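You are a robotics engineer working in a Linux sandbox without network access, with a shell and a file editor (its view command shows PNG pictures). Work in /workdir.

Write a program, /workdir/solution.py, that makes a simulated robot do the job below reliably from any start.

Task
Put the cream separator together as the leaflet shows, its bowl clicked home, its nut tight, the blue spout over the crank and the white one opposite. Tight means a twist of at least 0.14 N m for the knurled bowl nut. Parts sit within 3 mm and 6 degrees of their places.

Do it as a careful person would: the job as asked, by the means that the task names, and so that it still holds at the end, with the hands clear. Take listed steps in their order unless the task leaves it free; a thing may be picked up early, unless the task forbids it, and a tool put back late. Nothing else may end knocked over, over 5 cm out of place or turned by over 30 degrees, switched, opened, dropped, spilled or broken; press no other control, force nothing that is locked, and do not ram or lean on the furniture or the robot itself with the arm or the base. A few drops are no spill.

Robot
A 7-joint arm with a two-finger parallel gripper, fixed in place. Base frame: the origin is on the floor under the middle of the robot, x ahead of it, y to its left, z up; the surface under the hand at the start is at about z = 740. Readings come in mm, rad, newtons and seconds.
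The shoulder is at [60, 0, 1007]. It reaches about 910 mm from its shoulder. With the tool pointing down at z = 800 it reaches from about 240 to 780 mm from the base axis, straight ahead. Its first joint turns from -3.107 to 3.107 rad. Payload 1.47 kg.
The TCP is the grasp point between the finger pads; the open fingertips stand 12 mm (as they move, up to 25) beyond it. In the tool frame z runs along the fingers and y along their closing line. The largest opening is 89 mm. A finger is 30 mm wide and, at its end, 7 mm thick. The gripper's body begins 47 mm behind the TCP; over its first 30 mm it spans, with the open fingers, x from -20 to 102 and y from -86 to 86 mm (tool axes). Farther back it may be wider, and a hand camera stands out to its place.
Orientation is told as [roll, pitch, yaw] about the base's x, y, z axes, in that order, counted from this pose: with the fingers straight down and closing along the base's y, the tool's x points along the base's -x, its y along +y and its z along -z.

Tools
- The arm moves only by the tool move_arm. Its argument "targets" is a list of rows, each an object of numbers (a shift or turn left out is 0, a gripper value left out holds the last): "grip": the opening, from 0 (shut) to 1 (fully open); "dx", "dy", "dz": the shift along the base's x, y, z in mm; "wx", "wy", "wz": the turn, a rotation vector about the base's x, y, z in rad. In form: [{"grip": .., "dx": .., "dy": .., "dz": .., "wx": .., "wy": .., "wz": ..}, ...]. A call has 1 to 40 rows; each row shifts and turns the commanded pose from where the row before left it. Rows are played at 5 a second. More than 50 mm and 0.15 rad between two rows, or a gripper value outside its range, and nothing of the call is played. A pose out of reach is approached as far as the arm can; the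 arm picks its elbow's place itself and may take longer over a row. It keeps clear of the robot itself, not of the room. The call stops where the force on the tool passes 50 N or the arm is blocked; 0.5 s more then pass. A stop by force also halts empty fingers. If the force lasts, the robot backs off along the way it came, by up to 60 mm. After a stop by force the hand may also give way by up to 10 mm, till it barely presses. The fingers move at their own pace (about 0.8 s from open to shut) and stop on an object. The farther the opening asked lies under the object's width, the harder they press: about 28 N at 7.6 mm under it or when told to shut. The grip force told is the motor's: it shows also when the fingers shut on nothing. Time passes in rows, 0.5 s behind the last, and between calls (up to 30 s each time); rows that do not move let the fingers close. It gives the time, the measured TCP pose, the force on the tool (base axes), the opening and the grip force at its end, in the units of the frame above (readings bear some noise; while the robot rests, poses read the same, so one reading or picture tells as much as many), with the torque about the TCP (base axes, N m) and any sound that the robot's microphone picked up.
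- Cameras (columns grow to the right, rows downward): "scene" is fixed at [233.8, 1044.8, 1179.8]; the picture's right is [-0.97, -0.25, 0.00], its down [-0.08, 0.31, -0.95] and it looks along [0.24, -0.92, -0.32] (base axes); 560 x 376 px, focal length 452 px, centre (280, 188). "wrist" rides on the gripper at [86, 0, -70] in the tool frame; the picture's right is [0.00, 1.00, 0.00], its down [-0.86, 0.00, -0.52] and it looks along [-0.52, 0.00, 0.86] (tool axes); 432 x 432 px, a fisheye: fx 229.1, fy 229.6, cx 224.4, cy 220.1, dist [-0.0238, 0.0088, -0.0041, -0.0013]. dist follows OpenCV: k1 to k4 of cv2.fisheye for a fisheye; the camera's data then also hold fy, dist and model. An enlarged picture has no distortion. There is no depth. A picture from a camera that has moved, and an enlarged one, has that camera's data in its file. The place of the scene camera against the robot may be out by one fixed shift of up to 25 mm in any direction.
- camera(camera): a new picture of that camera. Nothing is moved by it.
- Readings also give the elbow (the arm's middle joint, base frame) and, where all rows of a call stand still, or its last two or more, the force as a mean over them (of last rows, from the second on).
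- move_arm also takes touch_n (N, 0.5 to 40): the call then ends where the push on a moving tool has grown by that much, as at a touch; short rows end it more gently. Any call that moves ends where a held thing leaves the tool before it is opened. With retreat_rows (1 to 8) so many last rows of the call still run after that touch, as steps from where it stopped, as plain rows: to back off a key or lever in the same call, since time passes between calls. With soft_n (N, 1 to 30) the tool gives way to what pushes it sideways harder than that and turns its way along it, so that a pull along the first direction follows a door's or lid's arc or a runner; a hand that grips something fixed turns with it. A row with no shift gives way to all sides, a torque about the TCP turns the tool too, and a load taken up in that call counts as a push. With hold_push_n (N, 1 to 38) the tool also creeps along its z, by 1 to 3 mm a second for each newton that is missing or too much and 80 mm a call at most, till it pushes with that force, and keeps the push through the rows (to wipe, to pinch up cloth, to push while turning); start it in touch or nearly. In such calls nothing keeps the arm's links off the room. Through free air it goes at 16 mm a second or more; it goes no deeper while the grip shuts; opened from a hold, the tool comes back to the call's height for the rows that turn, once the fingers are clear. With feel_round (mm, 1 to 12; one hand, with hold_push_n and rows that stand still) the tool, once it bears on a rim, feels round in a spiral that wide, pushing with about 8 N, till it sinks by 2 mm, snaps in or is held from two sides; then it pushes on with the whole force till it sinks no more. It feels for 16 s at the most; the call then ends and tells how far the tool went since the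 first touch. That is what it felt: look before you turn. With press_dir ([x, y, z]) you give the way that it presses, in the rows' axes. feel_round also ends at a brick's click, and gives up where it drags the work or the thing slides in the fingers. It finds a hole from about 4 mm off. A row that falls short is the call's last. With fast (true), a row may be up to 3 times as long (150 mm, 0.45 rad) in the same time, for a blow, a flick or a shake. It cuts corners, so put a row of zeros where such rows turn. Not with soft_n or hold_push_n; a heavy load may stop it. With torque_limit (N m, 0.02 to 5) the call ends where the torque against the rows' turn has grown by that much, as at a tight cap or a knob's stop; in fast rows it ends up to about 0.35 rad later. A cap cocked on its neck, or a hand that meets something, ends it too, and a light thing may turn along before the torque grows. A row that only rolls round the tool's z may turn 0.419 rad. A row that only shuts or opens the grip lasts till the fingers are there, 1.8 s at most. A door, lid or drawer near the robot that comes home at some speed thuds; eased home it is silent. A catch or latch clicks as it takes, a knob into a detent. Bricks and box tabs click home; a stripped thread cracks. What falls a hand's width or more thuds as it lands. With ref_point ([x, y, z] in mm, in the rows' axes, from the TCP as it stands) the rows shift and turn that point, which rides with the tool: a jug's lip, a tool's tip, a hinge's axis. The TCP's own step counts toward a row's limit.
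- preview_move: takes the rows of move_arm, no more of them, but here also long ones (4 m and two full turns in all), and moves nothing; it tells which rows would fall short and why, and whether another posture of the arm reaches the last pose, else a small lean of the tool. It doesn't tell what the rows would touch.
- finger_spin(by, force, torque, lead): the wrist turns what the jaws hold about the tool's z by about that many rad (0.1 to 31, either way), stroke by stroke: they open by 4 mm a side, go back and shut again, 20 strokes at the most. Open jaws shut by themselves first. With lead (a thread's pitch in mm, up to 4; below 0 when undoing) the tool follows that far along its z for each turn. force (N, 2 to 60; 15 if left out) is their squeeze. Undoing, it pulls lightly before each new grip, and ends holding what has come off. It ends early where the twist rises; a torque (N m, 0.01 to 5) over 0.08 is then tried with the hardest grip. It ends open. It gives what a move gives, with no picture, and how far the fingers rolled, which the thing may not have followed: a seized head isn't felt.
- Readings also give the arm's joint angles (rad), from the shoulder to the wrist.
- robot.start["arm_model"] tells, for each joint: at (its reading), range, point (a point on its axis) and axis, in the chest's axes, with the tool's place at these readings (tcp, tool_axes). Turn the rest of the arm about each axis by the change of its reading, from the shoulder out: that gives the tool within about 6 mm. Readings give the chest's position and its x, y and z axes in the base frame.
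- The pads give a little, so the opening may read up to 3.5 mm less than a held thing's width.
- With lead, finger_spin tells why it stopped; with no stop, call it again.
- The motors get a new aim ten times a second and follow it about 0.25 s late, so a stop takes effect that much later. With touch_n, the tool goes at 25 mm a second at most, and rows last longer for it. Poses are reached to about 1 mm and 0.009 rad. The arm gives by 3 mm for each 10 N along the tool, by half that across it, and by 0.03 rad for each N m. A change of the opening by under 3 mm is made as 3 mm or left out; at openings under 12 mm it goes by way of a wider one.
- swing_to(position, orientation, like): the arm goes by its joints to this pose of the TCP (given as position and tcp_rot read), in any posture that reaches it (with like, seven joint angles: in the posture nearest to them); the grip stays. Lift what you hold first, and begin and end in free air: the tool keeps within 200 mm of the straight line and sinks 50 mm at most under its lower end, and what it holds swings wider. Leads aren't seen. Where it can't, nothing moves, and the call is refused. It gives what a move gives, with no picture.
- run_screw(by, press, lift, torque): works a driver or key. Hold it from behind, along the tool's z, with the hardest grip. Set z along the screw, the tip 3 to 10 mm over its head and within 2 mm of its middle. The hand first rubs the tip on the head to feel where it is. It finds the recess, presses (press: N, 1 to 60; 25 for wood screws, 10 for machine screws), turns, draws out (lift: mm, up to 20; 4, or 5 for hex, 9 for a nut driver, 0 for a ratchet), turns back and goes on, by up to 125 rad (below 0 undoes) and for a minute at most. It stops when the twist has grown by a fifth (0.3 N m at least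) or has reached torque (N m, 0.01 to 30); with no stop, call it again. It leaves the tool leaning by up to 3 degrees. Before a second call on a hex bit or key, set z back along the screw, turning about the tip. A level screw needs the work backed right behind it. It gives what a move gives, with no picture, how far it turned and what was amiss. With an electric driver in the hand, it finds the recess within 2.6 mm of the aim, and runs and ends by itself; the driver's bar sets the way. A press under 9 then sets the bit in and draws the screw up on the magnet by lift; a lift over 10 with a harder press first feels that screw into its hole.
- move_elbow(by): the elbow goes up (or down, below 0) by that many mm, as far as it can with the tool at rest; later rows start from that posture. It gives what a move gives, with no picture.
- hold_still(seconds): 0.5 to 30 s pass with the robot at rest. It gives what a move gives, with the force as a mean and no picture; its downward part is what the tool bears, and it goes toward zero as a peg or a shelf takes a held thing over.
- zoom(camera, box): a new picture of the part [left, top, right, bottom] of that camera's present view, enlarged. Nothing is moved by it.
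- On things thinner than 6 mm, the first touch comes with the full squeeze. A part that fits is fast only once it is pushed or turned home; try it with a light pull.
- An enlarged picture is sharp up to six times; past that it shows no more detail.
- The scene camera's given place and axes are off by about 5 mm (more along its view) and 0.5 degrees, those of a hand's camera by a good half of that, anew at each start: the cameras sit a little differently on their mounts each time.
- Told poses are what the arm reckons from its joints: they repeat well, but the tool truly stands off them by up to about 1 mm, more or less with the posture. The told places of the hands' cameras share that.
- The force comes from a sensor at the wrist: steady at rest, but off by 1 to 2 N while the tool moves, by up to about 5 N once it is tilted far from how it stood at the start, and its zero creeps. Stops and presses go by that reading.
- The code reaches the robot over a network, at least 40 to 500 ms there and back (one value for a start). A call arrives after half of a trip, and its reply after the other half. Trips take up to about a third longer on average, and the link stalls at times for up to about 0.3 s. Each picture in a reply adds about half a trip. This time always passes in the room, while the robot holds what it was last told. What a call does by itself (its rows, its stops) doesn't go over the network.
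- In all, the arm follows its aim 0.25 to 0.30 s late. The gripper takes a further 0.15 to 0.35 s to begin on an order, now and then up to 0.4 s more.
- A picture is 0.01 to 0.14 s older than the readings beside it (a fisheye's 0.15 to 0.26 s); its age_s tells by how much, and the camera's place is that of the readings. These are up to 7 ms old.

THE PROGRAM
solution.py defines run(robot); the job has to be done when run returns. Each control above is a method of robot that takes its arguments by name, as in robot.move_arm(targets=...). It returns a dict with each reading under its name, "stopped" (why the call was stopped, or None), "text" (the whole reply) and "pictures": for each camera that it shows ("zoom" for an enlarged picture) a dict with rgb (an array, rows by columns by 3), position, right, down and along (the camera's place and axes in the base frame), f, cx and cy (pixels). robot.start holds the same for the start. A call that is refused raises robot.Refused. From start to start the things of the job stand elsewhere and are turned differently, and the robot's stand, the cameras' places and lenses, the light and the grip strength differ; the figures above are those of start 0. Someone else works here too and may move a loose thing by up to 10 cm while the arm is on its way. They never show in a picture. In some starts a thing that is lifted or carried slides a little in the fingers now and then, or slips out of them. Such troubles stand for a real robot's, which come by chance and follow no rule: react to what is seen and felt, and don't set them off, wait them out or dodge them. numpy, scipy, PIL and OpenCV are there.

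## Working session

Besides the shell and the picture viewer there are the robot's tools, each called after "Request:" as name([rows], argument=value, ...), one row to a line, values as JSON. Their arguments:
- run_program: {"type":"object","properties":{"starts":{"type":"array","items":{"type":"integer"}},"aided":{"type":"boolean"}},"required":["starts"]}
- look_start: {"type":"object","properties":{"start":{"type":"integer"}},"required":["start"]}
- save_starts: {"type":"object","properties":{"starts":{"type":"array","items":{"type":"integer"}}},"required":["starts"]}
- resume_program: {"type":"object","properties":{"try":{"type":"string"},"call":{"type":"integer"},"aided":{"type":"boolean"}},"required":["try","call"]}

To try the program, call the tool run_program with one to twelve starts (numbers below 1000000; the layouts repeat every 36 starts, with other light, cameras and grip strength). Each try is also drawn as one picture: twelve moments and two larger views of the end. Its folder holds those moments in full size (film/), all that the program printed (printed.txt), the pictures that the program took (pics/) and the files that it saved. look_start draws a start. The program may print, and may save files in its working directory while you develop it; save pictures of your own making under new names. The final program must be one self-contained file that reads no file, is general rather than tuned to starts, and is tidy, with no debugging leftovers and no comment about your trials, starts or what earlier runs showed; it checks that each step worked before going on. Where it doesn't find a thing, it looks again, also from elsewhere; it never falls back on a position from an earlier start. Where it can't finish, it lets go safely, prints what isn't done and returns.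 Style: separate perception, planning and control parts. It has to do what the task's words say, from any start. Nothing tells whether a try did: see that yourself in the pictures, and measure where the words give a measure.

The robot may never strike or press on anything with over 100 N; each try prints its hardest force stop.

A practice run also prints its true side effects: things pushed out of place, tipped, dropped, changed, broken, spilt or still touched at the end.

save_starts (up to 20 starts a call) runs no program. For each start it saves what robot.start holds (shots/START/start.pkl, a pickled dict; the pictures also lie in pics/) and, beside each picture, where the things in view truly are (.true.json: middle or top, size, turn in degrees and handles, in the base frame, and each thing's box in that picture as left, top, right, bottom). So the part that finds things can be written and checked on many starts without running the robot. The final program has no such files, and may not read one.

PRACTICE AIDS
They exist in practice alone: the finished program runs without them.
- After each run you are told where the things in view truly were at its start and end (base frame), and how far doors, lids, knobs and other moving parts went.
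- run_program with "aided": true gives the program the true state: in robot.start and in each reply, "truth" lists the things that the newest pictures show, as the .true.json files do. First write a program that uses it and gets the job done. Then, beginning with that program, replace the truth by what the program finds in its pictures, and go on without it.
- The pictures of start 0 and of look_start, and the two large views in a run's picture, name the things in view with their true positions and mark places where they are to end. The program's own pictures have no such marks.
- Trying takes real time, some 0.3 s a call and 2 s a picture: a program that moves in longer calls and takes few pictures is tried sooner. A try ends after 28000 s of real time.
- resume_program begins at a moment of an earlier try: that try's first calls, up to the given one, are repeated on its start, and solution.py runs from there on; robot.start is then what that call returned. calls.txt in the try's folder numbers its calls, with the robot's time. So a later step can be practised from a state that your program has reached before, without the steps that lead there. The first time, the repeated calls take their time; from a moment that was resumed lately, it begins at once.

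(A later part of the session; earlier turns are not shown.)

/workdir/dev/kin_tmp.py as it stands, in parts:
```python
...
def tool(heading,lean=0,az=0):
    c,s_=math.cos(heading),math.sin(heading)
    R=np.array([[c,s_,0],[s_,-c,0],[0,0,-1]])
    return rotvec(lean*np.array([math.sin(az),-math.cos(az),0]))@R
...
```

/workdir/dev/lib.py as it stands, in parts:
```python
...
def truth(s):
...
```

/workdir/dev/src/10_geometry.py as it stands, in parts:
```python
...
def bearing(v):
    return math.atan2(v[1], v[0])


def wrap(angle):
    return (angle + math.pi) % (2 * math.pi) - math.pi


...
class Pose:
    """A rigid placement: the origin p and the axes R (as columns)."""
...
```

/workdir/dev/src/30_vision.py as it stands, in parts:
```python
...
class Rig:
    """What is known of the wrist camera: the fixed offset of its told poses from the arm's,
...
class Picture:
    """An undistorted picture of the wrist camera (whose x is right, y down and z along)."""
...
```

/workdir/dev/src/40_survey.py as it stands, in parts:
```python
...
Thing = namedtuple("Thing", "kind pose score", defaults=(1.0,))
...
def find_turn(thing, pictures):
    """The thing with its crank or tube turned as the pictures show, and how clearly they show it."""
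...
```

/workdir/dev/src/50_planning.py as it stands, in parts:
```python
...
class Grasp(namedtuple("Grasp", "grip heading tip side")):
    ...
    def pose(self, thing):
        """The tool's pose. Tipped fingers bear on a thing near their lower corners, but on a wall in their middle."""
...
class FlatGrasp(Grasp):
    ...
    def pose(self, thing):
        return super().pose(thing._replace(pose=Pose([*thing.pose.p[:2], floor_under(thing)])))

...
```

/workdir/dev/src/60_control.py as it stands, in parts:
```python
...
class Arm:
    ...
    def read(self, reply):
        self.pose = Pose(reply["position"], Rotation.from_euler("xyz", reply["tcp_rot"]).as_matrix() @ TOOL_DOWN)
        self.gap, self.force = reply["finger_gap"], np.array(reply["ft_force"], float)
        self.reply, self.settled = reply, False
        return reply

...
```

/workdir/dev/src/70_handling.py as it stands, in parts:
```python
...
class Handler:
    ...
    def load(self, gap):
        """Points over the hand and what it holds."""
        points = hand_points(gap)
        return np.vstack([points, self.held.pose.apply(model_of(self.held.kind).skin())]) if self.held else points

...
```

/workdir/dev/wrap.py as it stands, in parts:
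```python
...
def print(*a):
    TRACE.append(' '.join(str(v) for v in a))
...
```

```bash
cd /workdir; cat dev/src/30_vision.py; cat dev/lib.py; cat dev/show.py
```

```text
# ======================================================================== perception: pictures and fits

MOUNT = Pose([86.0, 0.0, -70.0], Rotation.from_matrix(
    np.array([[0, 1, 0], [-0.8555, 0, -0.5178], [-0.5178, 0, 0.8555]]).T).as_matrix())


def finger_reach(gap):
    """How far the fingertips stand beyond the TCP; they swing forward as they shut."""
    return math.sqrt(55.0 ** 2 - (gap / 2 - 9.0) ** 2) - 30.0


def sample(image, uv, method=cv2.INTER_LINEAR):
    flat = np.clip(uv.reshape(-1, 2), -9, 9999)
    block = np.zeros((len(flat) // 256 + 1, 256, 2), np.float32)
    block.reshape(-1, 2)[:len(flat)] = flat
    values = cv2.remap(image, block, None, method, borderMode=cv2.BORDER_REPLICATE)
    return values.reshape(-1, *image.shape[2:])[:len(flat)].reshape(uv.shape[:-1] + image.shape[2:])


def ramp(values, low, high):
    return np.clip((values - low) / (high - low), 0, 1)


class Rig:
    """What is known of the wrist camera: the fixed offset of its told poses from the arm's,
    how it really sits on its mount, and how the table's wood looks to it."""

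    def __init__(self):
        self.offset = np.zeros(6)
        self.seat = Pose([0, 0, 0])
        self.woods = []

    def mount_pose(self, told):
        return Pose(told.p - self.offset[:3], turn(-self.offset[3:]) @ told.R)


class Picture:
    """An undistorted picture of the wrist camera (whose x is right, y down and z along)."""

    def __init__(self, data, rig, tool, gap):
        self.rgb, self.rig, self.gap = np.asarray(data["rgb"]), rig, gap
        self.f, self.centre = data["f"], np.array([data["cx"], data["cy"]]) - 0.5
        axes = np.array([data["right"], data["down"], data["along"]], float).T
        self.told = Pose(data["position"], Rotation.from_matrix(axes).as_matrix())
        expected = tool @ MOUNT
        self.offset = np.r_[self.told.p - expected.p, turn_vector(self.told.R @ expected.R.T)]
        self.place()
        self.tone = cv2.GaussianBlur(np.sqrt(self.rgb.astype(np.float32) + 8), (0, 0), 0.9)
        self.cache = {}

    def place(self):
        """Sets the camera's and the tool's pose by the rig's present calibration."""
        mount = self.rig.mount_pose(self.told)
        self.camera, self.tool = mount @ self.rig.seat, mount @ MOUNT.inverse()

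    def project(self, points, camera=None):
        camera = camera or self.camera
        local = (points - camera.p) @ camera.R
        return self.centre + self.f * local[..., :2] / np.maximum(local[..., 2:], 1e-3)

    def normals(self, points, tangents):
        along = unit(self.project(points + 0.1 * tangents) - self.project(points))
        return np.stack([-along[..., 1], along[..., 0]], -1)

    def scale(self, point):
        """Pixels for each mm at this place."""
        return self.f / max((point - self.camera.p) @ self.camera.axis, 1.0)

    def finger_depths(self):
        """For each pixel, how far along the view a finger is met."""
        if "fingers" not in self.cache:
            rows, columns = np.mgrid[:self.rgb.shape[0]:2, :self.rgb.shape[1]:2]
            camera = self.tool.inverse() @ self.camera
            rays = np.dstack([(np.dstack([columns, rows]) - self.centre) / self.f, np.ones(rows.shape)]) @ camera.R.T
            tip, half, depths = finger_reach(self.gap), self.gap / 2, np.full(rows.shape, 1e4, np.float32)
            for side in (-1, 1):
                for outer, end in ((half + 9, tip + 0.5), (half + 24, tip - 30)):
                    a = (np.array([-16, side * (half - 0.3), -60]) - camera.p) / (rays + 1e-9)
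                    b = (np.array([16, side * outer, end]) - camera.p) / (rays + 1e-9)
                    enter = np.minimum(a, b).max(-1)
                    depths = np.where(enter < np.maximum(a, b).min(-1), np.minimum(enter, depths), depths)
            depths = cv2.resize(cv2.erode(depths.astype(np.float32), np.ones((2, 2))), self.rgb.shape[1::-1],
                                interpolation=cv2.INTER_NEAREST)
            self.cache["fingers"] = np.pad(depths[4:-4, 4:-4], 4)
        return self.cache["fingers"]

    def shows(self, points):
        """Which points lie inside the picture and not behind a finger."""
        depth = (points - self.camera.p) @ self.camera.axis
        return (depth > 10) & (depth < sample(self.finger_depths(), self.project(points), cv2.INTER_NEAREST))

    def probe(self, image, points, shifts):
        """An image's values at the points (columns) under each of the shifts (rows), and which are in view."""
        own, moved = np.float32((points - self.camera.p) @ self.camera.R), np.float32(shifts @ self.camera.R)
        x, y, depth = (np.add.outer(moved[:, k], own[:, k]) for k in range(3))
        scale = np.float32(self.f) / np.maximum(depth, np.float32(10))
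        u, v = x * scale + np.float32(self.centre[0]), y * scale + np.float32(self.centre[1])
        seen = (depth > 10) & (depth < cv2.remap(self.finger_depths(), u, v, cv2.INTER_NEAREST))
        return cv2.remap(image, u, v, cv2.INTER_LINEAR), seen

    def grain(self, blur):
        """Where thin edges lie and how they run (as cos and sin of twice their normal's angle)."""
        blur = round(max(blur, 1.0) * 2) / 2
        if "edges" not in self.cache:
            gx, gy = cv2.Sobel(self.tone, -1, 1, 0) / 8, cv2.Sobel(self.tone, -1, 0, 1) / 8
            field = np.dstack([(gx * gx - gy * gy).sum(2), (2 * gx * gy).sum(2)])
            power = np.linalg.norm(field, axis=2) + 1e-9
            ridge = (power / cv2.dilate(power, np.ones((3, 3)))) ** 2
            self.cache["edges"] = field * (ridge / (power + 0.15 ** 2))[..., None]
        if blur not in self.cache:
            self.cache[blur] = cv2.GaussianBlur(self.cache["edges"], (0, 0), blur) * (1.6 * blur)
        return self.cache[blur]

    def tints(self):
        """Each pixel's log ratios red/green and blue/green, and its log brightness."""
        if "tints" not in self.cache:
            light = np.log(cv2.GaussianBlur(self.rgb.astype(np.float32), (0, 0), 1.0) + 6)
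            self.cache["tints"] = np.dstack([light[..., 0] - light[..., 1], light[..., 2] - light[..., 1],
                                             light.max(2)])
        return self.cache["tints"]

    def colour(self, name):
        """How well each pixel goes with a named colour (0 to 1), judged against the table's wood."""
        if name not in self.cache:
            red, blue, light = np.moveaxis(self.tints() - np.median(self.rig.woods, axis=0), 2, 0)
            neutral = ramp(blue - red, 0.08, 0.2) * ramp(blue - red, 1.0, 0.75)
            rules = {
                "steel": lambda: neutral * ramp(light, -1.9, -1.5),
                "white": lambda: neutral * ramp(light, -0.35, -0.1),
                "black": lambda: ramp(light, -0.7, -1.1) * ramp(blue - red, -0.2, 0.0),
                "blue": lambda: ramp(blue - red, 0.7, 1.0),
                "brass": lambda: ramp(blue, -0.35, -0.6) * ramp(red + 0.8 * blue, 0.2, 0.0),
                "orange": lambda: ramp(red, 0.3, 0.5) * ramp(blue, -0.05, -0.2) * ramp(red + 0.8 * blue, -0.1, 0.1),
                "red": lambda: ramp(red, 0.2, 0.4) * ramp(blue, -0.15, 0.05),
                "wood": lambda: ramp(blue - red, 0.2, 0.1) * ramp(np.abs(red + 0.8 * blue), 0.2, 0.1),
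            }
            self.cache[name] = rules[name]().astype(np.float32)
        return self.cache[name]

    def nearest_edges(self, points, tangents, spread):
        """For each model point: the likeliest edge point across it, the normal, and how clear that edge is."""
        uv, normal = self.project(points), self.normals(points, tangents)
        along = normal[:, ::-1] * [1, -1]
        steps = np.arange(-int(2.5 * spread + 3), int(2.5 * spread + 3) + 1)
        line = uv[:, None] + steps[:, None] * normal[:, None]
        tone = sum(sample(self.tone, line + k * along[:, None]) for k in (-2, 0, 2)) / 3
        slope = np.linalg.norm(tone[:, 2:] - tone[:, :-2], axis=2) / 2
        middle = slope[:, 1:-1]
        worth = ((middle >= slope[:, :-2]) & (middle > slope[:, 2:])) * middle / (middle + 0.15)
        worth = worth * np.exp(-0.5 * (steps[2:-2] / spread) ** 2)
        best = worth.argmax(1)
        a, b, c = (slope[np.arange(len(best)), best + k] for k in range(3))
        offset = steps[best + 2] + np.clip(0.5 * (a - c) / np.minimum(a - 2 * b + c, -1e-6), -0.5, 0.5)
        return uv + offset[:, None] * normal, normal, (worth.max(1) > 0) * b ** 2 / (b ** 2 + 0.1 ** 2)


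def edge_model(shape, pose, picture, step):
    """The edges of a part at this pose that its own body does not hide, in the base frame."""
    points, tangents = shape.edges(pose.inverse().apply(picture.camera.p), step)
    return pose.apply(points), tangents @ pose.R.T


def match(shape, pose, shifts, pictures, tolerance):
    """For each shift of the pose: how well the part's edges and its colours agree with the pictures,
    and how many pictures' worth of it is in view."""
    edge, colour, edge_count, colour_count = np.zeros((4, len(shifts)))
    for picture in pictures:
        if not picture.shows(pose.apply([0, 0, shape.height / 2]) + shifts).any() and len(pictures) > 1:
            continue
        points, tangents = edge_model(shape, pose, picture, max(3.0, 2.5 * tolerance))
        if len(points) < 10:
            continue
        nx, ny = np.float32(picture.normals(points, tangents).T)
        grain, seen = picture.probe(picture.grain(tolerance * picture.scale(pose.p)), points, shifts)
        agreement = np.clip(grain[..., 0] * (nx * nx - ny * ny) + grain[..., 1] * 2 * nx * ny, -1, 1)
        edge += (agreement * seen).mean(1)
        edge_count += seen.mean(1)
        patches = shape.patches(pose.inverse().apply(picture.camera.p))
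        for name, spots in patches.items():
            likeness, seen = picture.probe(picture.colour(name), pose.apply(spots), shifts)
            colour += (likeness * seen).mean(1) / len(patches)
            colour_count += seen.mean(1) / len(patches)
    colour = np.where(colour_count > 0.05, colour / np.maximum(colour_count, 0.05), 0.5)
    return edge / np.maximum(edge_count, 0.8), colour, edge_count


def square(reach, step):
    """Horizontal shifts on a grid."""
    line = np.arange(-reach, reach + step / 2, step)
    return np.stack(np.meshgrid(line, line, [0.0]), -1).reshape(-1, 3)


def best_shift(shape, pose, shifts, pictures, tolerance):
    """The best of the shifted poses, and its score."""
    edge, colour, _ = match(shape, pose, shifts, pictures, tolerance)
    score = edge * (0.25 + 0.75 * colour)
    return pose.shifted(shifts[score.argmax()]), float(score.max())


def solve_edges(residuals, weights, x, slack, scale):
    """One robust step for parameters x that are expected within their slack of zero."""
    free = np.flatnonzero(slack)
    r = residuals(x)
    jacobian = np.array([(residuals(x + np.eye(len(x))[k] * slack[k] * 1e-3) - r) * 1e3 for k in free]).T
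    step = np.zeros(len(free))
    for _ in range(6):
        w = weights / (1 + ((r + jacobian @ step) / scale) ** 2) / (2 * scale) ** 2
        step = -np.linalg.solve(jacobian.T @ (jacobian * w[:, None]) + np.eye(len(free)),
                                jacobian.T @ (w * r) + x[free] / slack[free])
    x = x.copy()
    x[free] += step * slack[free]
    return x


def observe(shape, pose, picture, spread):
    """Model points (in the part's frame) with the picture's edges that are nearest to them."""
    points, tangents = edge_model(shape, pose, picture, 1.5)
    seen = picture.shows(points)
    points, tangents = points[seen], tangents[seen]
    return (pose.inverse().apply(points),) + picture.nearest_edges(points, tangents, spread)


def fit(shape, pose, pictures, slack, reach=1.5):
    """Refines a pose on the pictures' edges. Slack holds how far it may be off (three shifts, three turns about
    its own axes); reach is how far edges are looked for. Gives the pose and the share of the edges that were found."""
    slack, pivot = np.array(slack, float), pose.apply([0, 0, shape.height / 2])

    def moved(x):
        rotation = turn(pose.R @ x[3:])
        return Pose(pivot + x[:3] + rotation @ (pose.p - pivot), rotation @ pose.R)

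    def residuals(x):
        at = moved(x)
        return np.concatenate([((picture.project(at.apply(local)) - found) * normal).sum(1)
                               for picture, (local, found, normal, _) in zip(pictures, seen)])

    x = np.zeros(6)
    widest = max(reach * np.median([picture.scale(pivot) for picture in pictures]), 2.0)
    for spread in np.geomspace(widest, 1.5, 5):
        seen = [observe(shape, moved(x), picture, spread) for picture in pictures]
        weights = np.concatenate([entry[3] for entry in seen])
        if len(weights) < 20:
            return pose, 0.0
        x = solve_edges(residuals, weights, x, slack, 0.5 * spread)
    return moved(x), float(np.mean(weights * np.exp(-0.5 * (residuals(x) / 1.3) ** 2)))


def calibrate(rig, shape, pose, pictures):
    """Finds how the camera sits on its mount from pictures of one upright thing, taken from several sides.
    Gives that thing's pose and the share of its edges that were found."""
    rig.offset = np.mean([picture.offset for picture in pictures], axis=0)
    mounts = [rig.mount_pose(picture.told) for picture in pictures]
    slack = np.r_[20, 20, 0, 3, 3, 3, [0.005] * 3, [0.12] * (3 * len(pictures))]

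    def cameras(x):
        seat = Pose(x[3:6], turn(x[6:9]))
        return [(mount @ seat).shifted(x[9 + 3 * k:12 + 3 * k]) for k, mount in enumerate(mounts)]

    def residuals(x):
        return np.concatenate([((picture.project(pose.apply(local) + x[:3], camera) - found) * normal).sum(1)
                               for picture, camera, (local, found, normal, _) in zip(pictures, cameras(x), seen)])

    x = np.zeros(len(slack))
    seen = []
    for picture in pictures:
        picture.place()
        starts = [best_shift(shape, pose.shifted(UP * rise), square(16, 1.0), [picture], 0.7)[0]
                  for rise in range(-15, 16, 3)]
        alone, _ = max((fit(shape, start, [picture], [5, 5, 5, 0, 0, 0]) for start in starts), key=lambda entry: entry[1])
        seen.append(observe(shape, alone, picture, 1.5))
    for spread in (12, 4, 2, 1.5, 1.5):
        weights = np.concatenate([entry[3] for entry in seen])
        x = solve_edges(residuals, weights, x, slack, 0.5 * spread)
        if spread < 4:
            for picture, camera in zip(pictures, cameras(x)):
                picture.camera = camera
            seen = [observe(shape, pose.shifted(x[:3]), picture, spread) for picture in pictures]
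    weights = np.concatenate([entry[3] for entry in seen])
    rig.seat = Pose(x[3:6], turn(x[6:9]))
    return pose.shifted(x[:3]), float(np.mean(weights * np.exp(-0.5 * (residuals(x) / 1.3) ** 2)))

import glob,pickle,json,time
for _f in sorted(glob.glob('/workdir/dev/src/[0-8]*.py')): exec(compile(open(_f).read(),_f,'exec'))
from PIL import Image
np.set_printoptions(precision=2,suppress=True,linewidth=200)
def tile(ims,out='/tmp/m.png',cols=4,sc=1):
    ims=[cv2.resize(i,None,fx=sc,fy=sc,interpolation=cv2.INTER_AREA) for i in ims] if sc!=1 else ims
    H=max(i.shape[0] for i in ims);W=max(i.shape[1] for i in ims)
    M=np.zeros((H*((len(ims)+cols-1)//cols),W*cols,3),np.uint8)
    for k,i in enumerate(ims): M[k//cols*H:k//cols*H+i.shape[0],k%cols*W:k%cols*W+i.shape[1]]=i
    Image.fromarray(M).save(out)
def draw(pic,items,text=''):
    im=pic.rgb.copy()
    for k,(shape,pose) in enumerate(items):
        P,T=edge_model(shape,pose,pic,2.5)
        for (u,v) in pic.project(P[pic.shows(P)]): cv2.circle(im,(int(u*16),int(v*16)),12,[(0,255,0),(255,0,255),(0,255,255)][k%3],-1,cv2.LINE_AA,4)
    cv2.putText(im,text,(4,16),cv2.FONT_HERSHEY_SIMPLEX,0.5,(255,255,0),1,cv2.LINE_AA)
    return im
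def loadlog(run,tag=None):
    log=pickle.load(open(f'/workdir/runs/{run}/log.pkl','rb')); rig=Rig()
    pics=[Picture(l['pic'],rig,Pose(l['p'],l['R']),l['gap']) for l in log]
    for p,l in zip(pics,log): p.place(); p.tag=l['tag']
    return rig,pics
def truth(s):
    T={}
    for f in glob.glob(f'/workdir/shots/{s%36}/pics/*.true.json'):
        for t in json.load(open(f))['things']: T[(t['name'],tuple(t['centre']))]=t
    nm={'bowl ring':'ring','disc carrier':'carrier','separator disc':'disc','bowl hood':'hood','skim milk spout':'white spout','cream spout':'blue spout','float chamber':'chamber','milk float':'float','milk tank':'tank'}
    out=[]
    for t in T.values():
        c=np.array(t['centre']); n=nm.get(t['name'],t['name'])
        if 'spout' in n: c=c+34.5*level(math.radians(t['yaw']))*(1 if n[0]=='w' else -1)
        out.append((n,c,t))
    return out

def loadrun(run,prior=None):
    D=pickle.load(open(glob.glob(f'/workdir/runs/{run}*/log.pkl')[0],'rb')); rig=Rig(); pics=[]
    for l in D['log']:
        R=l['told'][1]
        d=dict(rgb=cv2.imdecode(l['jpg'],1),f=l['f'],cx=l['centre'][0]+.5,cy=l['centre'][1]+.5,position=l['told'][0],right=R[:,0],down=R[:,1],along=R[:,2])
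        p=Picture(d,rig,Pose(*l['tool']),l['gap']); p.tag=l['tag']; p.n=l['n']; p.items=l.get('items',[]); pics.append(p)
    r=D['rig'][2]; rig.seat=Pose(*r['seat'][1:]); rig.woods=[v[1] for v in r['woods'][1]]; rig.offset=r['offset'][1]
    for p in pics: p.place()
    return rig,pics
import zlib
def loadstate(run,name):
    """scene, rig, model of a checkpoint"""
    src=open('/workdir/dev/wrap.py').read(); g=globals()
    exec(src[src.index('def freeze'):src.index('STATES = {}')],g)
    st=pickle.loads(zlib.decompress(pickle.load(open(glob.glob(f'/workdir/runs/{run}*/log.pkl')[0],'rb'))['states'][name]))
    return thaw(st['job']['scene']),thaw(st['rig']),ArmModel(st['start0'])
"""show.py run first last [cols] [scale]: pictures of a run with their last fit drawn"""
exec(open('/workdir/dev/lib.py').read())
import sys
rig,pics=loadrun(sys.argv[1])
idx=[int(v) for v in sys.argv[2].split(',')] if ',' in sys.argv[2] else range(*[int(v) for v in sys.argv[2].split(':')])
ims=[]
for i in idx:
    if i>=len(pics): break
    p=pics[i]; it=[((MARKED if n[0]=='M' else SHAPES)[n[1]],Pose(a,b)) for n,a,b,*_ in p.items]
    ims.append(draw(p,it,'%d %s '%(i,p.tag)+' '.join('%s %.2f'%(t[0][1],t[3]) for t in p.items)))
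tile(ims,'/tmp/m.png',int(sys.argv[3]) if len(sys.argv)>3 else 4,float(sys.argv[4]) if len(sys.argv)>4 else 1)
```

```bash
cd /workdir; cat dev/src/40_survey.py; python3 dev/show.py 056_start15 117,118,119,126,127,128,129,130,131,134,135,136 4 0.75
```

```text
# ======================================================================== perception: finding things on the table

Thing = namedtuple("Thing", "kind pose score", defaults=(1.0,))

LEAST_SCORE, FAIR_SCORE, SURE_SCORE = 0.14, 0.23, 0.3


def work_area(step):
    """Places on the table that the arm can serve."""
    x, y = np.meshgrid(np.arange(300, 960, step), np.arange(-720, 760, step))
    return np.c_[x.ravel(), y.ravel(), np.full(x.size, TABLE_Z)]


def learn_wood(picture):
    """Notes the commonest tint over the work area, which is the bare table's."""
    places = work_area(6.0)
    places = places[picture.shows(places) & (places[:, 0] > 340) & (np.abs(places[:, 1]) < 560)]
    tints = sample(picture.tints(), picture.project(places))
    warm = tints[(tints[:, 0] - tints[:, 1] > 0.15) & (tints[:, 2] > 4.2)]
    if len(warm) > 300:
        picture.rig.woods.append(np.median(warm, axis=0))


def near_edge(pictures):
    """The x of the table's near edge: there alone all views show a step in colour."""
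    x, y = np.meshgrid(np.arange(150.0, 460, 2), np.arange(-500.0, 500, 10))
    places, steps, counts = np.dstack([x, y, np.full(x.shape, TABLE_Z)]), 0, 20
    for picture in pictures:
        tone, seen = sample(picture.tone, picture.project(places)), picture.shows(places)
        seen = seen[:, 4:] & seen[:, :-4]
        steps += (np.minimum(np.linalg.norm(tone[:, 4:] - tone[:, :-4], axis=2), 2.0) * seen).sum(0)
        counts += seen.sum(0)
    return float(x[0, 2 + np.argmax(steps / counts)])


def dot(radius):
    return cv2.getStructuringElement(cv2.MORPH_ELLIPSE, (2 * radius + 1, 2 * radius + 1))


class Ground:
    """A map of the table's top: where bare wood shows, and how far each place is from what stands
    round the parts (the walls, the leaflet, a jug). As an obstacle, all that counts as high."""

    STEP = 4.0
    CORNER = np.array([0.0, -1000.0])

    def __init__(self, pictures):
        x, y = np.meshgrid(*(self.CORNER[k] + self.STEP * np.arange(n) for k, n in enumerate((290, 500))))
        self.places = np.dstack([x, y, np.full(x.shape, TABLE_Z)])
        wood = np.max([picture.shows(self.places) * sample(picture.colour("wood"), picture.project(self.places))
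                       for picture in pictures], axis=0)
        self.bare = cv2.medianBlur(np.uint8(wood > 0.5), 5)
        blocks = cv2.morphologyEx(cv2.morphologyEx(1 - self.bare, cv2.MORPH_CLOSE, dot(3)), cv2.MORPH_OPEN, dot(10))
        _, labels, sizes, _ = cv2.connectedComponentsWithStats(blocks)
        large = blocks * (sizes[labels, cv2.CC_STAT_AREA] * self.STEP ** 2 > 200 ** 2)
        self.inland = self.STEP * cv2.distanceTransform(1 - large, cv2.DIST_L2, 5)
        self.edge, self.room, self.rack = near_edge(pictures), None, None

    def at(self, field, points):
        return sample(field, (points[..., :2] - self.CORNER) / self.STEP)

    def over_rack(self, places):
        """Which places lie over the rack's board."""
        if self.rack is None:
            return np.zeros(len(places), bool)
        board, pose = self.rack
        return np.all(np.abs(pose.inverse().apply(places)[:, :2]) < board.half[:2], axis=1)

    def openness(self, place, radius):
        """How well a place suits a part of this radius (up to 1): there is bare wood round it, unlike round a drawing."""
        circle = (radius + 16) * np.array([level(a) for a in np.arange(24) * math.pi / 12])
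        wood = self.at(np.float32(self.bare), place + circle).mean()
        inland = self.at(self.inland, place[None])[0] > 10
        return float(min(1, 0.3 + 2 * wood) * (1 if inland else 0.6) * (1 if place[0] > self.edge else 0.4))

    def fence_off(self, things):
        """Takes as taboo whatever is neither bare wood, nor one of the things, nor the robot's own side."""
        free = (self.bare > 0) | ((self.places[..., 0] < 400) & (np.abs(self.places[..., 1]) < 520))
        for thing in things:
            reach = SHAPES[thing.kind].radius + (40 if thing.kind == "body" else 15)
            free |= np.linalg.norm((self.places - middle_of(thing))[..., :2], axis=2) < reach
        taboo = cv2.morphologyEx(np.uint8(~free), cv2.MORPH_OPEN, dot(4))
        self.room = self.STEP * (cv2.distanceTransform(1 - taboo, cv2.DIST_L2, 5)
                                 - 0.3 * cv2.distanceTransform(taboo, cv2.DIST_L2, 5))

    def distance(self, points):
        return self.at(self.room, points)


def rack_under(things):
    """The board that the discs and the plug wait on, as an obstacle."""
    (x, y), (length, width), degrees = cv2.minAreaRect(np.float32([thing.pose.p[:2] for thing in things]))
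    return Block(length + 82, width + 82, RACK_HEIGHT), Pose([x, y, TABLE_Z], turn(UP * math.radians(degrees)))


def resting(shape, R, floor, place):
    """The pose of a part that is turned by R and rests at the floor's height, its middle over this place."""
    middle = R @ [0, 0, shape.height / 2]
    return Pose([place[0] - middle[0], place[1] - middle[1], floor + shape.lowest(R)], R)


def middle_of(thing):
    return thing.pose.apply([0, 0, SHAPES[thing.kind].height / 2])


def floor_under(thing):
    return thing.pose.p[2] - SHAPES[thing.kind].lowest(thing.pose.R)


def is_fallen(pose):
    return pose.tilt > 0.9


def tilts(angles, count):
    """Turns that tilt an upright part by each of the angles, in so many directions."""
    return [turn(angle * level(2 * math.pi * k / count))
            for angle in angles for k in range(1 if angle in (0, math.pi) else count)]


def search(kind, turns, pictures, places):
    """Tries a part resting on each of the places in each of these turns; gives the best few."""
    shape, found, peaks = SHAPES[kind], [], []
    cells = np.floor(places[:, :2] / 70).astype(int) @ [1000, 1]
    for cell in np.unique(cells):
        members = places[cells == cell]
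        middle = members.mean(0)
        found += [best_shift(shape, resting(shape, R, middle[2], middle), members - middle, pictures, 3.0) for R in turns]
    for pose, score in sorted(found, key=lambda entry: -entry[1]):
        if score > 0.04 and len(peaks) < 14 and all(apart(pose.p, other.pose.p) > 15 for other in peaks):
            pose, score = best_shift(shape, pose, square(6, 1.0), pictures, 1.0)
            if pose.tilt > 0.01:
                pose, _ = fit(shape, pose, pictures, [3, 3, 2, 0.1, 0.1, 0], 3.0)
                pose, score = best_shift(shape, pose, square(1, 1.0), pictures, 1.0)
            peaks.append(Thing(kind, pose, score))
    return peaks


def find_turn(thing, pictures):
    """The thing with its crank or tube turned as the pictures show, and how clearly they show it."""
    marks, upright = MARKED[thing.kind], Pose(thing.pose.p, turn_onto(UP, thing.pose.axis))

    def clearness(angle):
        pose = upright @ Pose([0, 0, 0], turn(UP * angle))
        edge, colour, _ = np.mean([match(shape, pose @ at, np.zeros((1, 3)), pictures, 1.0)
                                   for shape, at in marks.attachments], axis=0)
        return float(edge[0] + 0.5 * colour[0])

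    angle = max(np.radians(np.arange(0, 360, 0.5)), key=clearness)
    return thing._replace(pose=upright @ Pose([0, 0, 0], turn(UP * angle))), clearness(angle)


def with_turn(thing, pictures):
    return find_turn(thing, pictures)[0] if thing.kind in MARKED else thing


def overlap(a, b):
    return apart(middle_of(a), middle_of(b)) < max(SHAPES[a.kind].radius, SHAPES[b.kind].radius)


def choose(candidates, wanted, known, least):
    """The best candidates that overlap neither each other nor known things, as many of a kind as are wanted."""
    chosen = []
    for thing in sorted(candidates, key=lambda thing: -thing.score):
        room = wanted[thing.kind] - sum(other.kind == thing.kind for other in chosen)
        if room > 0 and thing.score > least and not any(overlap(thing, other) for other in chosen + known):
            chosen.append(thing)
    return chosen


def survey(pictures, ground, wanted, known=(), mistakes=(), astray=False):
    """Finds the wanted things (a count for each kind) in the pictures, beside those that are known. Till it is
    clearly seen, a part is looked for as it waits, then leaning on something, and if it is astray also fallen over.
    A find counts for less where a close look has proved one like it to be a mistake."""
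    def finds(kind, turns, spots):
        for thing in search(kind, turns, pictures, spots):
            doubts = sum(other.kind == kind and apart(other.pose.p, thing.pose.p) < 15 for other in mistakes)
            weight = 0.7 ** doubts * ground.openness(middle_of(thing), SHAPES[kind].radius)
            yield thing._replace(score=thing.score * weight)

    def beside(spots, things):
        for thing in things:
            spots = spots[np.linalg.norm((spots - middle_of(thing))[:, :2], axis=1) > SHAPES[thing.kind].radius + 8]
        return spots

    known, candidates = list(known), []
    places = beside(work_area(5.0), known)
    places = places[np.any([picture.shows(places) for picture in pictures], axis=0)]
    floor = places[(ground.at(ground.inland, places) > 20) & (places[:, 0] > ground.edge + 25)]
    floor = floor + np.outer(ground.over_rack(floor), UP * RACK_HEIGHT)
    for kind in wanted:
        for spots in [places + UP * REST_HEIGHT.get(kind, 0)] + [floor] * astray:
            candidates += finds(kind, tilts([0], 1), spots)
    for fallen in (False, True)[:1 + astray]:
        sure = choose(candidates, wanted, known, SURE_SCORE)
        for kind in wanted - Counter([thing.kind for thing in sure]):
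            if fallen and kind in FALLEN_TILTS:
                turns = tilts(FALLEN_TILTS[kind], max(16, int(SHAPES[kind].height / 2.2)))
                candidates += finds(kind, turns, beside(floor, sure))
            elif not fallen and kind != "body" and (astray or kind not in REST_HEIGHT):
                candidates += finds(kind, tilts([0, 0.32], 10), beside(floor, sure))
    return [with_turn(thing, pictures) for thing in choose(candidates, wanted, known, LEAST_SCORE)]


def is_in_doubt(thing, pictures):
    """Whether the pictures show the place of a thing that was never clearly seen, or show it without the thing."""
    edge, _, count = match(SHAPES[thing.kind], thing.pose, square(3, 1.0), pictures, 1.0)
    return count.max() > 0.7 and (thing.score < FAIR_SCORE or edge.max() < 0.5 * min(thing.score, 0.4))
```

View /tmp/m.png

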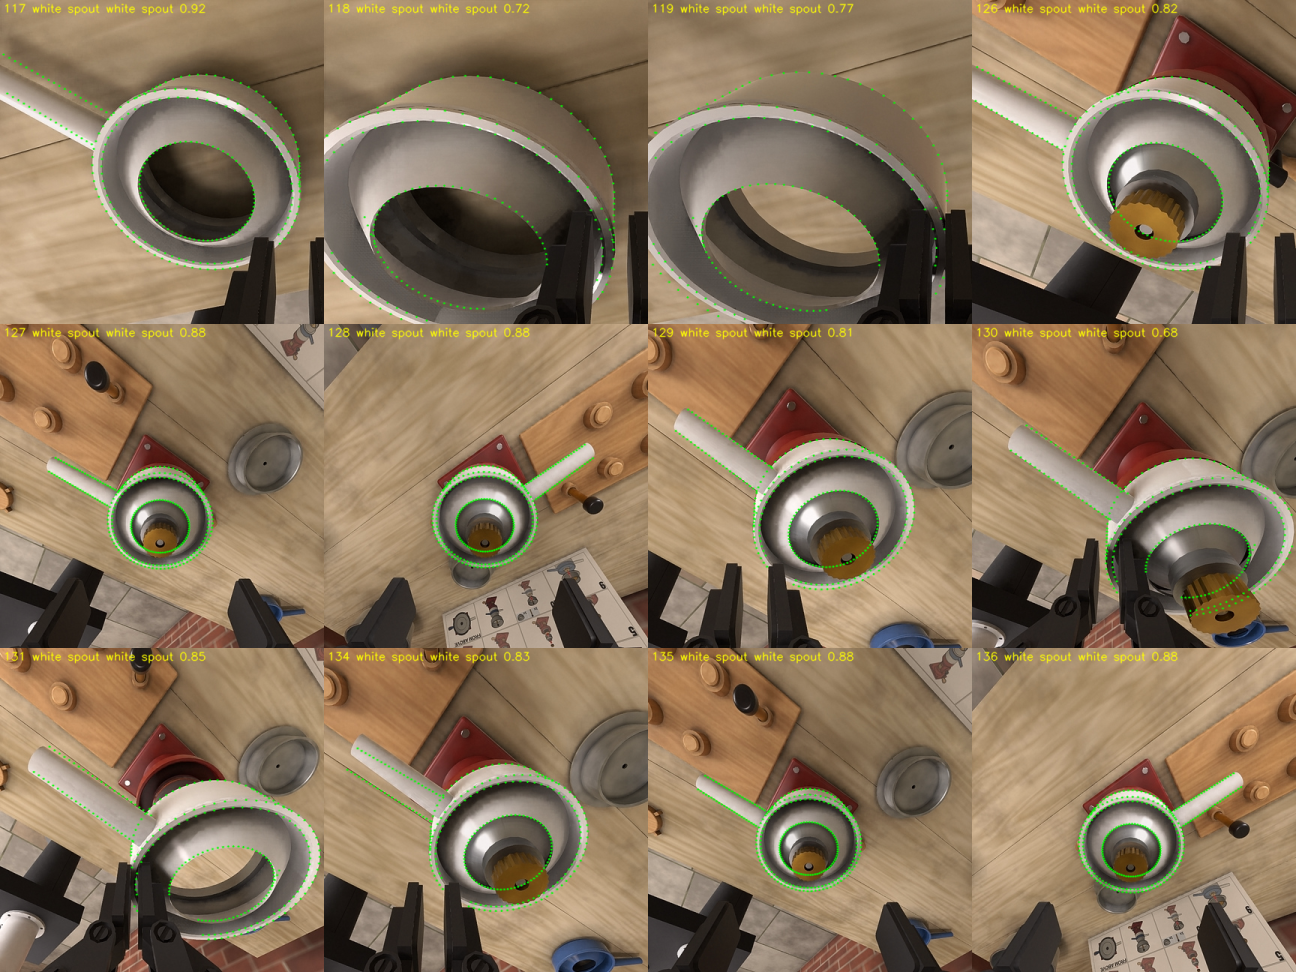

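```bash
cd /workdir; ls runs/056_start15 | head -20; ls shots; ls runs | tr '\n' ' '; head -c 600 runs/056_start15/printed.txt; ls runs/056_start15/film | head -30
```

```text
calls.txt
film
film.png
log.pkl
pics
printed.txt
solution.py
trace.txt
0
1
10
11
12
13
14
15
16
17
18
19
2
3
4
5
6
7
8
9
002_start0 003_start0 004_start0 005_start0 006_start0 007_start0 008_start0 008_start1 008_start2 008_start3 008_start4 008_start5 008_start6 008_start7 008_start8 008_start9 009_start0 010_start0 011_start0 012_start0 013_start0 014_start0 015_start0 016_start0 017_start0 018_start0 019_start0 020_start0 021_start0 022_start0 023_start0 024_start0 025_start0 026_start0 027_start0 028_start0 029_start0 030_start0 031_start0 032_start0 033_start0 034_start0 035_start0 036_start1 036_start2 036_start3 037_start2 038_start2 039_start2 040_start4 040_start5 040_start6 041_start1 041_start5 041_start7 041_start8 041_start9 042_start7 043_start7 044_start7 045_start0 045_start2 045_start3 046_start7 047_start7 048_start7 049_start7 050_start0 050_start2 050_start3 050_start9 051_start9 052_start0 052_start10 052_start11 052_start2 052_start3 052_start9 053_start3 054_start0 055_start0 056_start0 056_start12 056_start13 056_start14 056_start15 056_start16 ! SLID white spout d [-0.72  2.17 -1.35] w [-0.18 -0.52 -0.  ] share 0.77 world [ 514.59 -260.81  801.33] tilt 0.2 yaw 41.6
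! OFF white spout [-0.38  0.65 -0.18] tilt 0.1 yaw 3.0 share 0.82
! OFF white spout [-0.07  0.71  0.7 ] tilt 0.2 yaw 3.0 share 0.88
! OFF white spout [1.06 0.01 0.66] tilt 0.7 yaw 5.0 share 0.83
! SLID tank d [-4.44 -0.66 -3.44] w [ 1.85 -0.33 -0.17] share 0.94 world [ 787.6  -467.6   800.15] tilt 1.8 yaw 1.0
! done
00_0s.png
01_45s.png
02_92s.png
03_129s.png
04_183s.png
05_253s.png
06_315s.png
07_438s.png
08_603s.png
09_883s.png
10_981s.png
11_1109s.png
```

```bash
cd /workdir; cat > dev/t_turn.py <<'EOF'
exec(open('/workdir/dev/lib.py').read())
import os,sys
if not os.path.exists('/tmp/turnset.pkl'):
    S=[]
    for d in sorted(glob.glob('/workdir/runs/0[45]*')):
        run=os.path.basename(d); s=int(run.split('start')[1])
        try:
            D=pickle.load(open(d+'/log.pkl','rb'))
        except Exception as e: continue
        if not D['log'] or 'jpg' not in D['log'][0]: continue
        T={n:t for n,c,t in truth(s) if 'spout' in n}
        C={n:c for n,c,t in truth(s) if 'spout' in n}
        for i,l in enumerate(D['log']):
            for it in l.get('items',[]):
                if it[0][0]=='M' and 'spout' in it[0][1]:
                    k=it[0][1]; ty=None
                    if k in T and abs(it[1][2]-740)<0.6 and np.linalg.norm(it[1][:2]-C[k][:2])<4: ty=T[k]['yaw']+180*(k[0]=='w')
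                    S.append(dict(run=run,i=i,l=l,rig=D['rig'],kind=k,p=it[1],R=it[2],share=it[3],ty=ty))
    pickle.dump(S,open('/tmp/turnset.pkl','wb'))
S=pickle.load(open('/tmp/turnset.pkl','rb'))
def mk(e):
    rig=Rig(); r=e['rig'][2]; rig.seat=Pose(*r['seat'][1:]); rig.woods=[v[1] for v in r['woods'][1]]; rig.offset=r['offset'][1]
    l=e['l']; R=l['told'][1]
    d=dict(rgb=cv2.imdecode(l['jpg'],1),f=l['f'],cx=l['centre'][0]+.5,cy=l['centre'][1]+.5,position=l['told'][0],right=R[:,0],down=R[:,1],along=R[:,2])
    return Picture(d,rig,Pose(*l['tool']),l['gap'])
if __name__=='__main__':
    print(len(S),sum(e['ty'] is not None for e in S))
    for e in S:
        if e['ty'] is not None:
            p=mk(e); t,c=find_turn(Thing(e['kind'],Pose(e['p'],e['R'])),[p])
            print(e['run'],e['i'],e['kind'],'err %.1f clear %.2f'%(math.degrees(wrap(bearing(t.pose.R[:,0])-math.radians(e['ty']))),c), 'z %.0f'%p.tool.p[2])
EOF
time python3 dev/t_turn.py
```

```text
364 88
040_start4 119 white spout err 0.5 clear 1.29 z 867
040_start4 120 white spout err 0.5 clear 1.35 z 803
040_start4 128 blue spout err 0.5 clear 1.08 z 853
040_start4 129 blue spout err 0.5 clear 1.09 z 786
040_start6 125 white spout err 0.0 clear 1.27 z 866
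040_start6 126 white spout err 0.0 clear 1.33 z 803
040_start6 133 blue spout err 0.0 clear 1.00 z 853
040_start6 134 blue spout err -19.0 clear 0.35 z 786
041_start1 120 white spout err 0.5 clear 1.12 z 867
041_start1 121 white spout err 10.5 clear 0.35 z 803
041_start1 128 blue spout err 0.0 clear 0.98 z 853
041_start1 129 blue spout err -2.5 clear 0.42 z 786
041_start5 121 white spout err 0.5 clear 1.21 z 867
041_start5 122 white spout err 47.0 clear 0.45 z 803
041_start5 129 blue spout err -0.0 clear 1.12 z 854
041_start5 130 blue spout err -4.0 clear 0.49 z 786
041_start7 112 white spout err 0.5 clear 1.19 z 867
041_start7 113 white spout err 0.5 clear 1.30 z 803
041_start7 120 blue spout err 0.0 clear 1.05 z 852
041_start7 121 blue spout err 1.0 clear 0.72 z 785
041_start8 124 white spout err -0.5 clear 0.97 z 867
041_start8 131 blue spout err -0.5 clear 1.30 z 853
041_start8 132 blue spout err -0.5 clear 1.33 z 786
041_start8 136 blue spout err -1.0 clear 1.28 z 853
041_start8 137 blue spout err -1.5 clear 1.32 z 786
041_start9 130 white spout err 0.0 clear 1.19 z 867
041_start9 137 blue spout err -0.5 clear 1.02 z 852
041_start9 138 blue spout err 72.5 clear 0.41 z 786
045_start0 87 white spout err 0.0 clear 1.13 z 867
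045_start0 88 white spout err 0.0 clear 0.92 z 803
045_start0 94 blue spout err 0.5 clear 0.98 z 852
045_start0 95 blue spout err 20.5 clear 0.26 z 785
045_start2 94 white spout err 0.0 clear 1.05 z 867
045_start2 95 white spout err 10.0 clear 0.33 z 803
045_start2 101 blue spout err -0.5 clear 1.15 z 853
045_start2 102 blue spout err 0.0 clear 0.75 z 786
045_start3 93 white spout err 0.0 clear 1.39 z 867
045_start3 94 white spout err 0.0 clear 1.37 z 803
045_start3 99 blue spout err -0.5 clear 1.02 z 852
045_start3 100 blue spout err 0.0 clear 1.08 z 786
050_start0 137 white spout err 0.0 clear 1.11 z 867
050_start0 138 white spout err 0.0 clear 1.03 z 803
050_start2 179 white spout err 0.5 clear 1.09 z 867
050_start2 180 white spout err 9.5 clear 0.32 z 803
050_start2 187 blue spout err -0.5 clear 1.15 z 853
050_start2 188 blue spout err 0.0 clear 0.78 z 786
052_start10 128 white spout err 0.0 clear 0.85 z 867
052_start10 149 blue spout err 0.5 clear 1.09 z 853
052_start10 150 blue spout err 0.5 clear 1.16 z 786
052_start11 121 white spout err 0.0 clear 1.37 z 867
052_start11 122 white spout err 0.0 clear 1.36 z 804
052_start11 129 blue spout err 0.5 clear 0.92 z 853
052_start11 130 blue spout err -164.0 clear 0.27 z 785
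052_start2 119 white spout err 0.0 clear 1.04 z 867
052_start2 120 white spout err 10.5 clear 0.31 z 802
052_start2 127 blue spout err -0.5 clear 1.11 z 853
052_start2 128 blue spout err 0.0 clear 0.74 z 786
052_start3 115 white spout err 0.0 clear 1.41 z 868
052_start3 116 white spout err 0.0 clear 1.43 z 803
052_start3 123 blue spout err -0.5 clear 1.03 z 852
052_start3 124 blue spout err 0.0 clear 1.07 z 786
052_start9 114 white spout err 0.0 clear 1.14 z 867
052_start9 124 blue spout err -0.5 clear 1.04 z 853
052_start9 125 blue spout err -20.0 clear 0.40 z 786
056_start0 117 white spout err 0.0 clear 1.10 z 867
056_start0 118 white spout err 0.0 clear 1.02 z 803
056_start0 125 blue spout err 0.5 clear 0.96 z 853
056_start0 126 blue spout err 165.5 clear 0.26 z 786
056_start12 110 white spout err -0.5 clear 1.13 z 867
056_start12 111 white spout err 24.0 clear 0.31 z 803
056_start12 117 blue spout err 0.0 clear 1.19 z 853
056_start12 118 blue spout err 0.0 clear 1.22 z 786
056_start13 112 white spout err 0.0 clear 1.33 z 867
056_start13 113 white spout err -27.5 clear 0.36 z 803
056_start13 119 blue spout err -0.0 clear 1.13 z 852
056_start13 120 blue spout err 76.5 clear 0.39 z 785
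056_start14 119 white spout err 0.0 clear 1.18 z 867
056_start14 120 white spout err 0.0 clear 1.28 z 804
056_start14 127 blue spout err 1.0 clear 1.26 z 853
056_start14 128 blue spout err 1.0 clear 1.35 z 786
056_start15 117 white spout err -3.5 clear 1.10 z 867
056_start15 118 white spout err 72.5 clear 0.38 z 803
056_start15 137 blue spout err 0.0 clear 1.05 z 853
056_start15 138 blue spout err 0.0 clear 1.03 z 786
056_start16 119 white spout err -0.5 clear 1.29 z 867
056_start16 120 white spout err 171.0 clear 0.28 z 803
056_start16 127 blue spout err -0.0 clear 1.16 z 853
056_start16 128 blue spout err 80.0 clear 0.53 z 797
real	0m35.705s
user	0m35.454s
sys	0m0.366s
```

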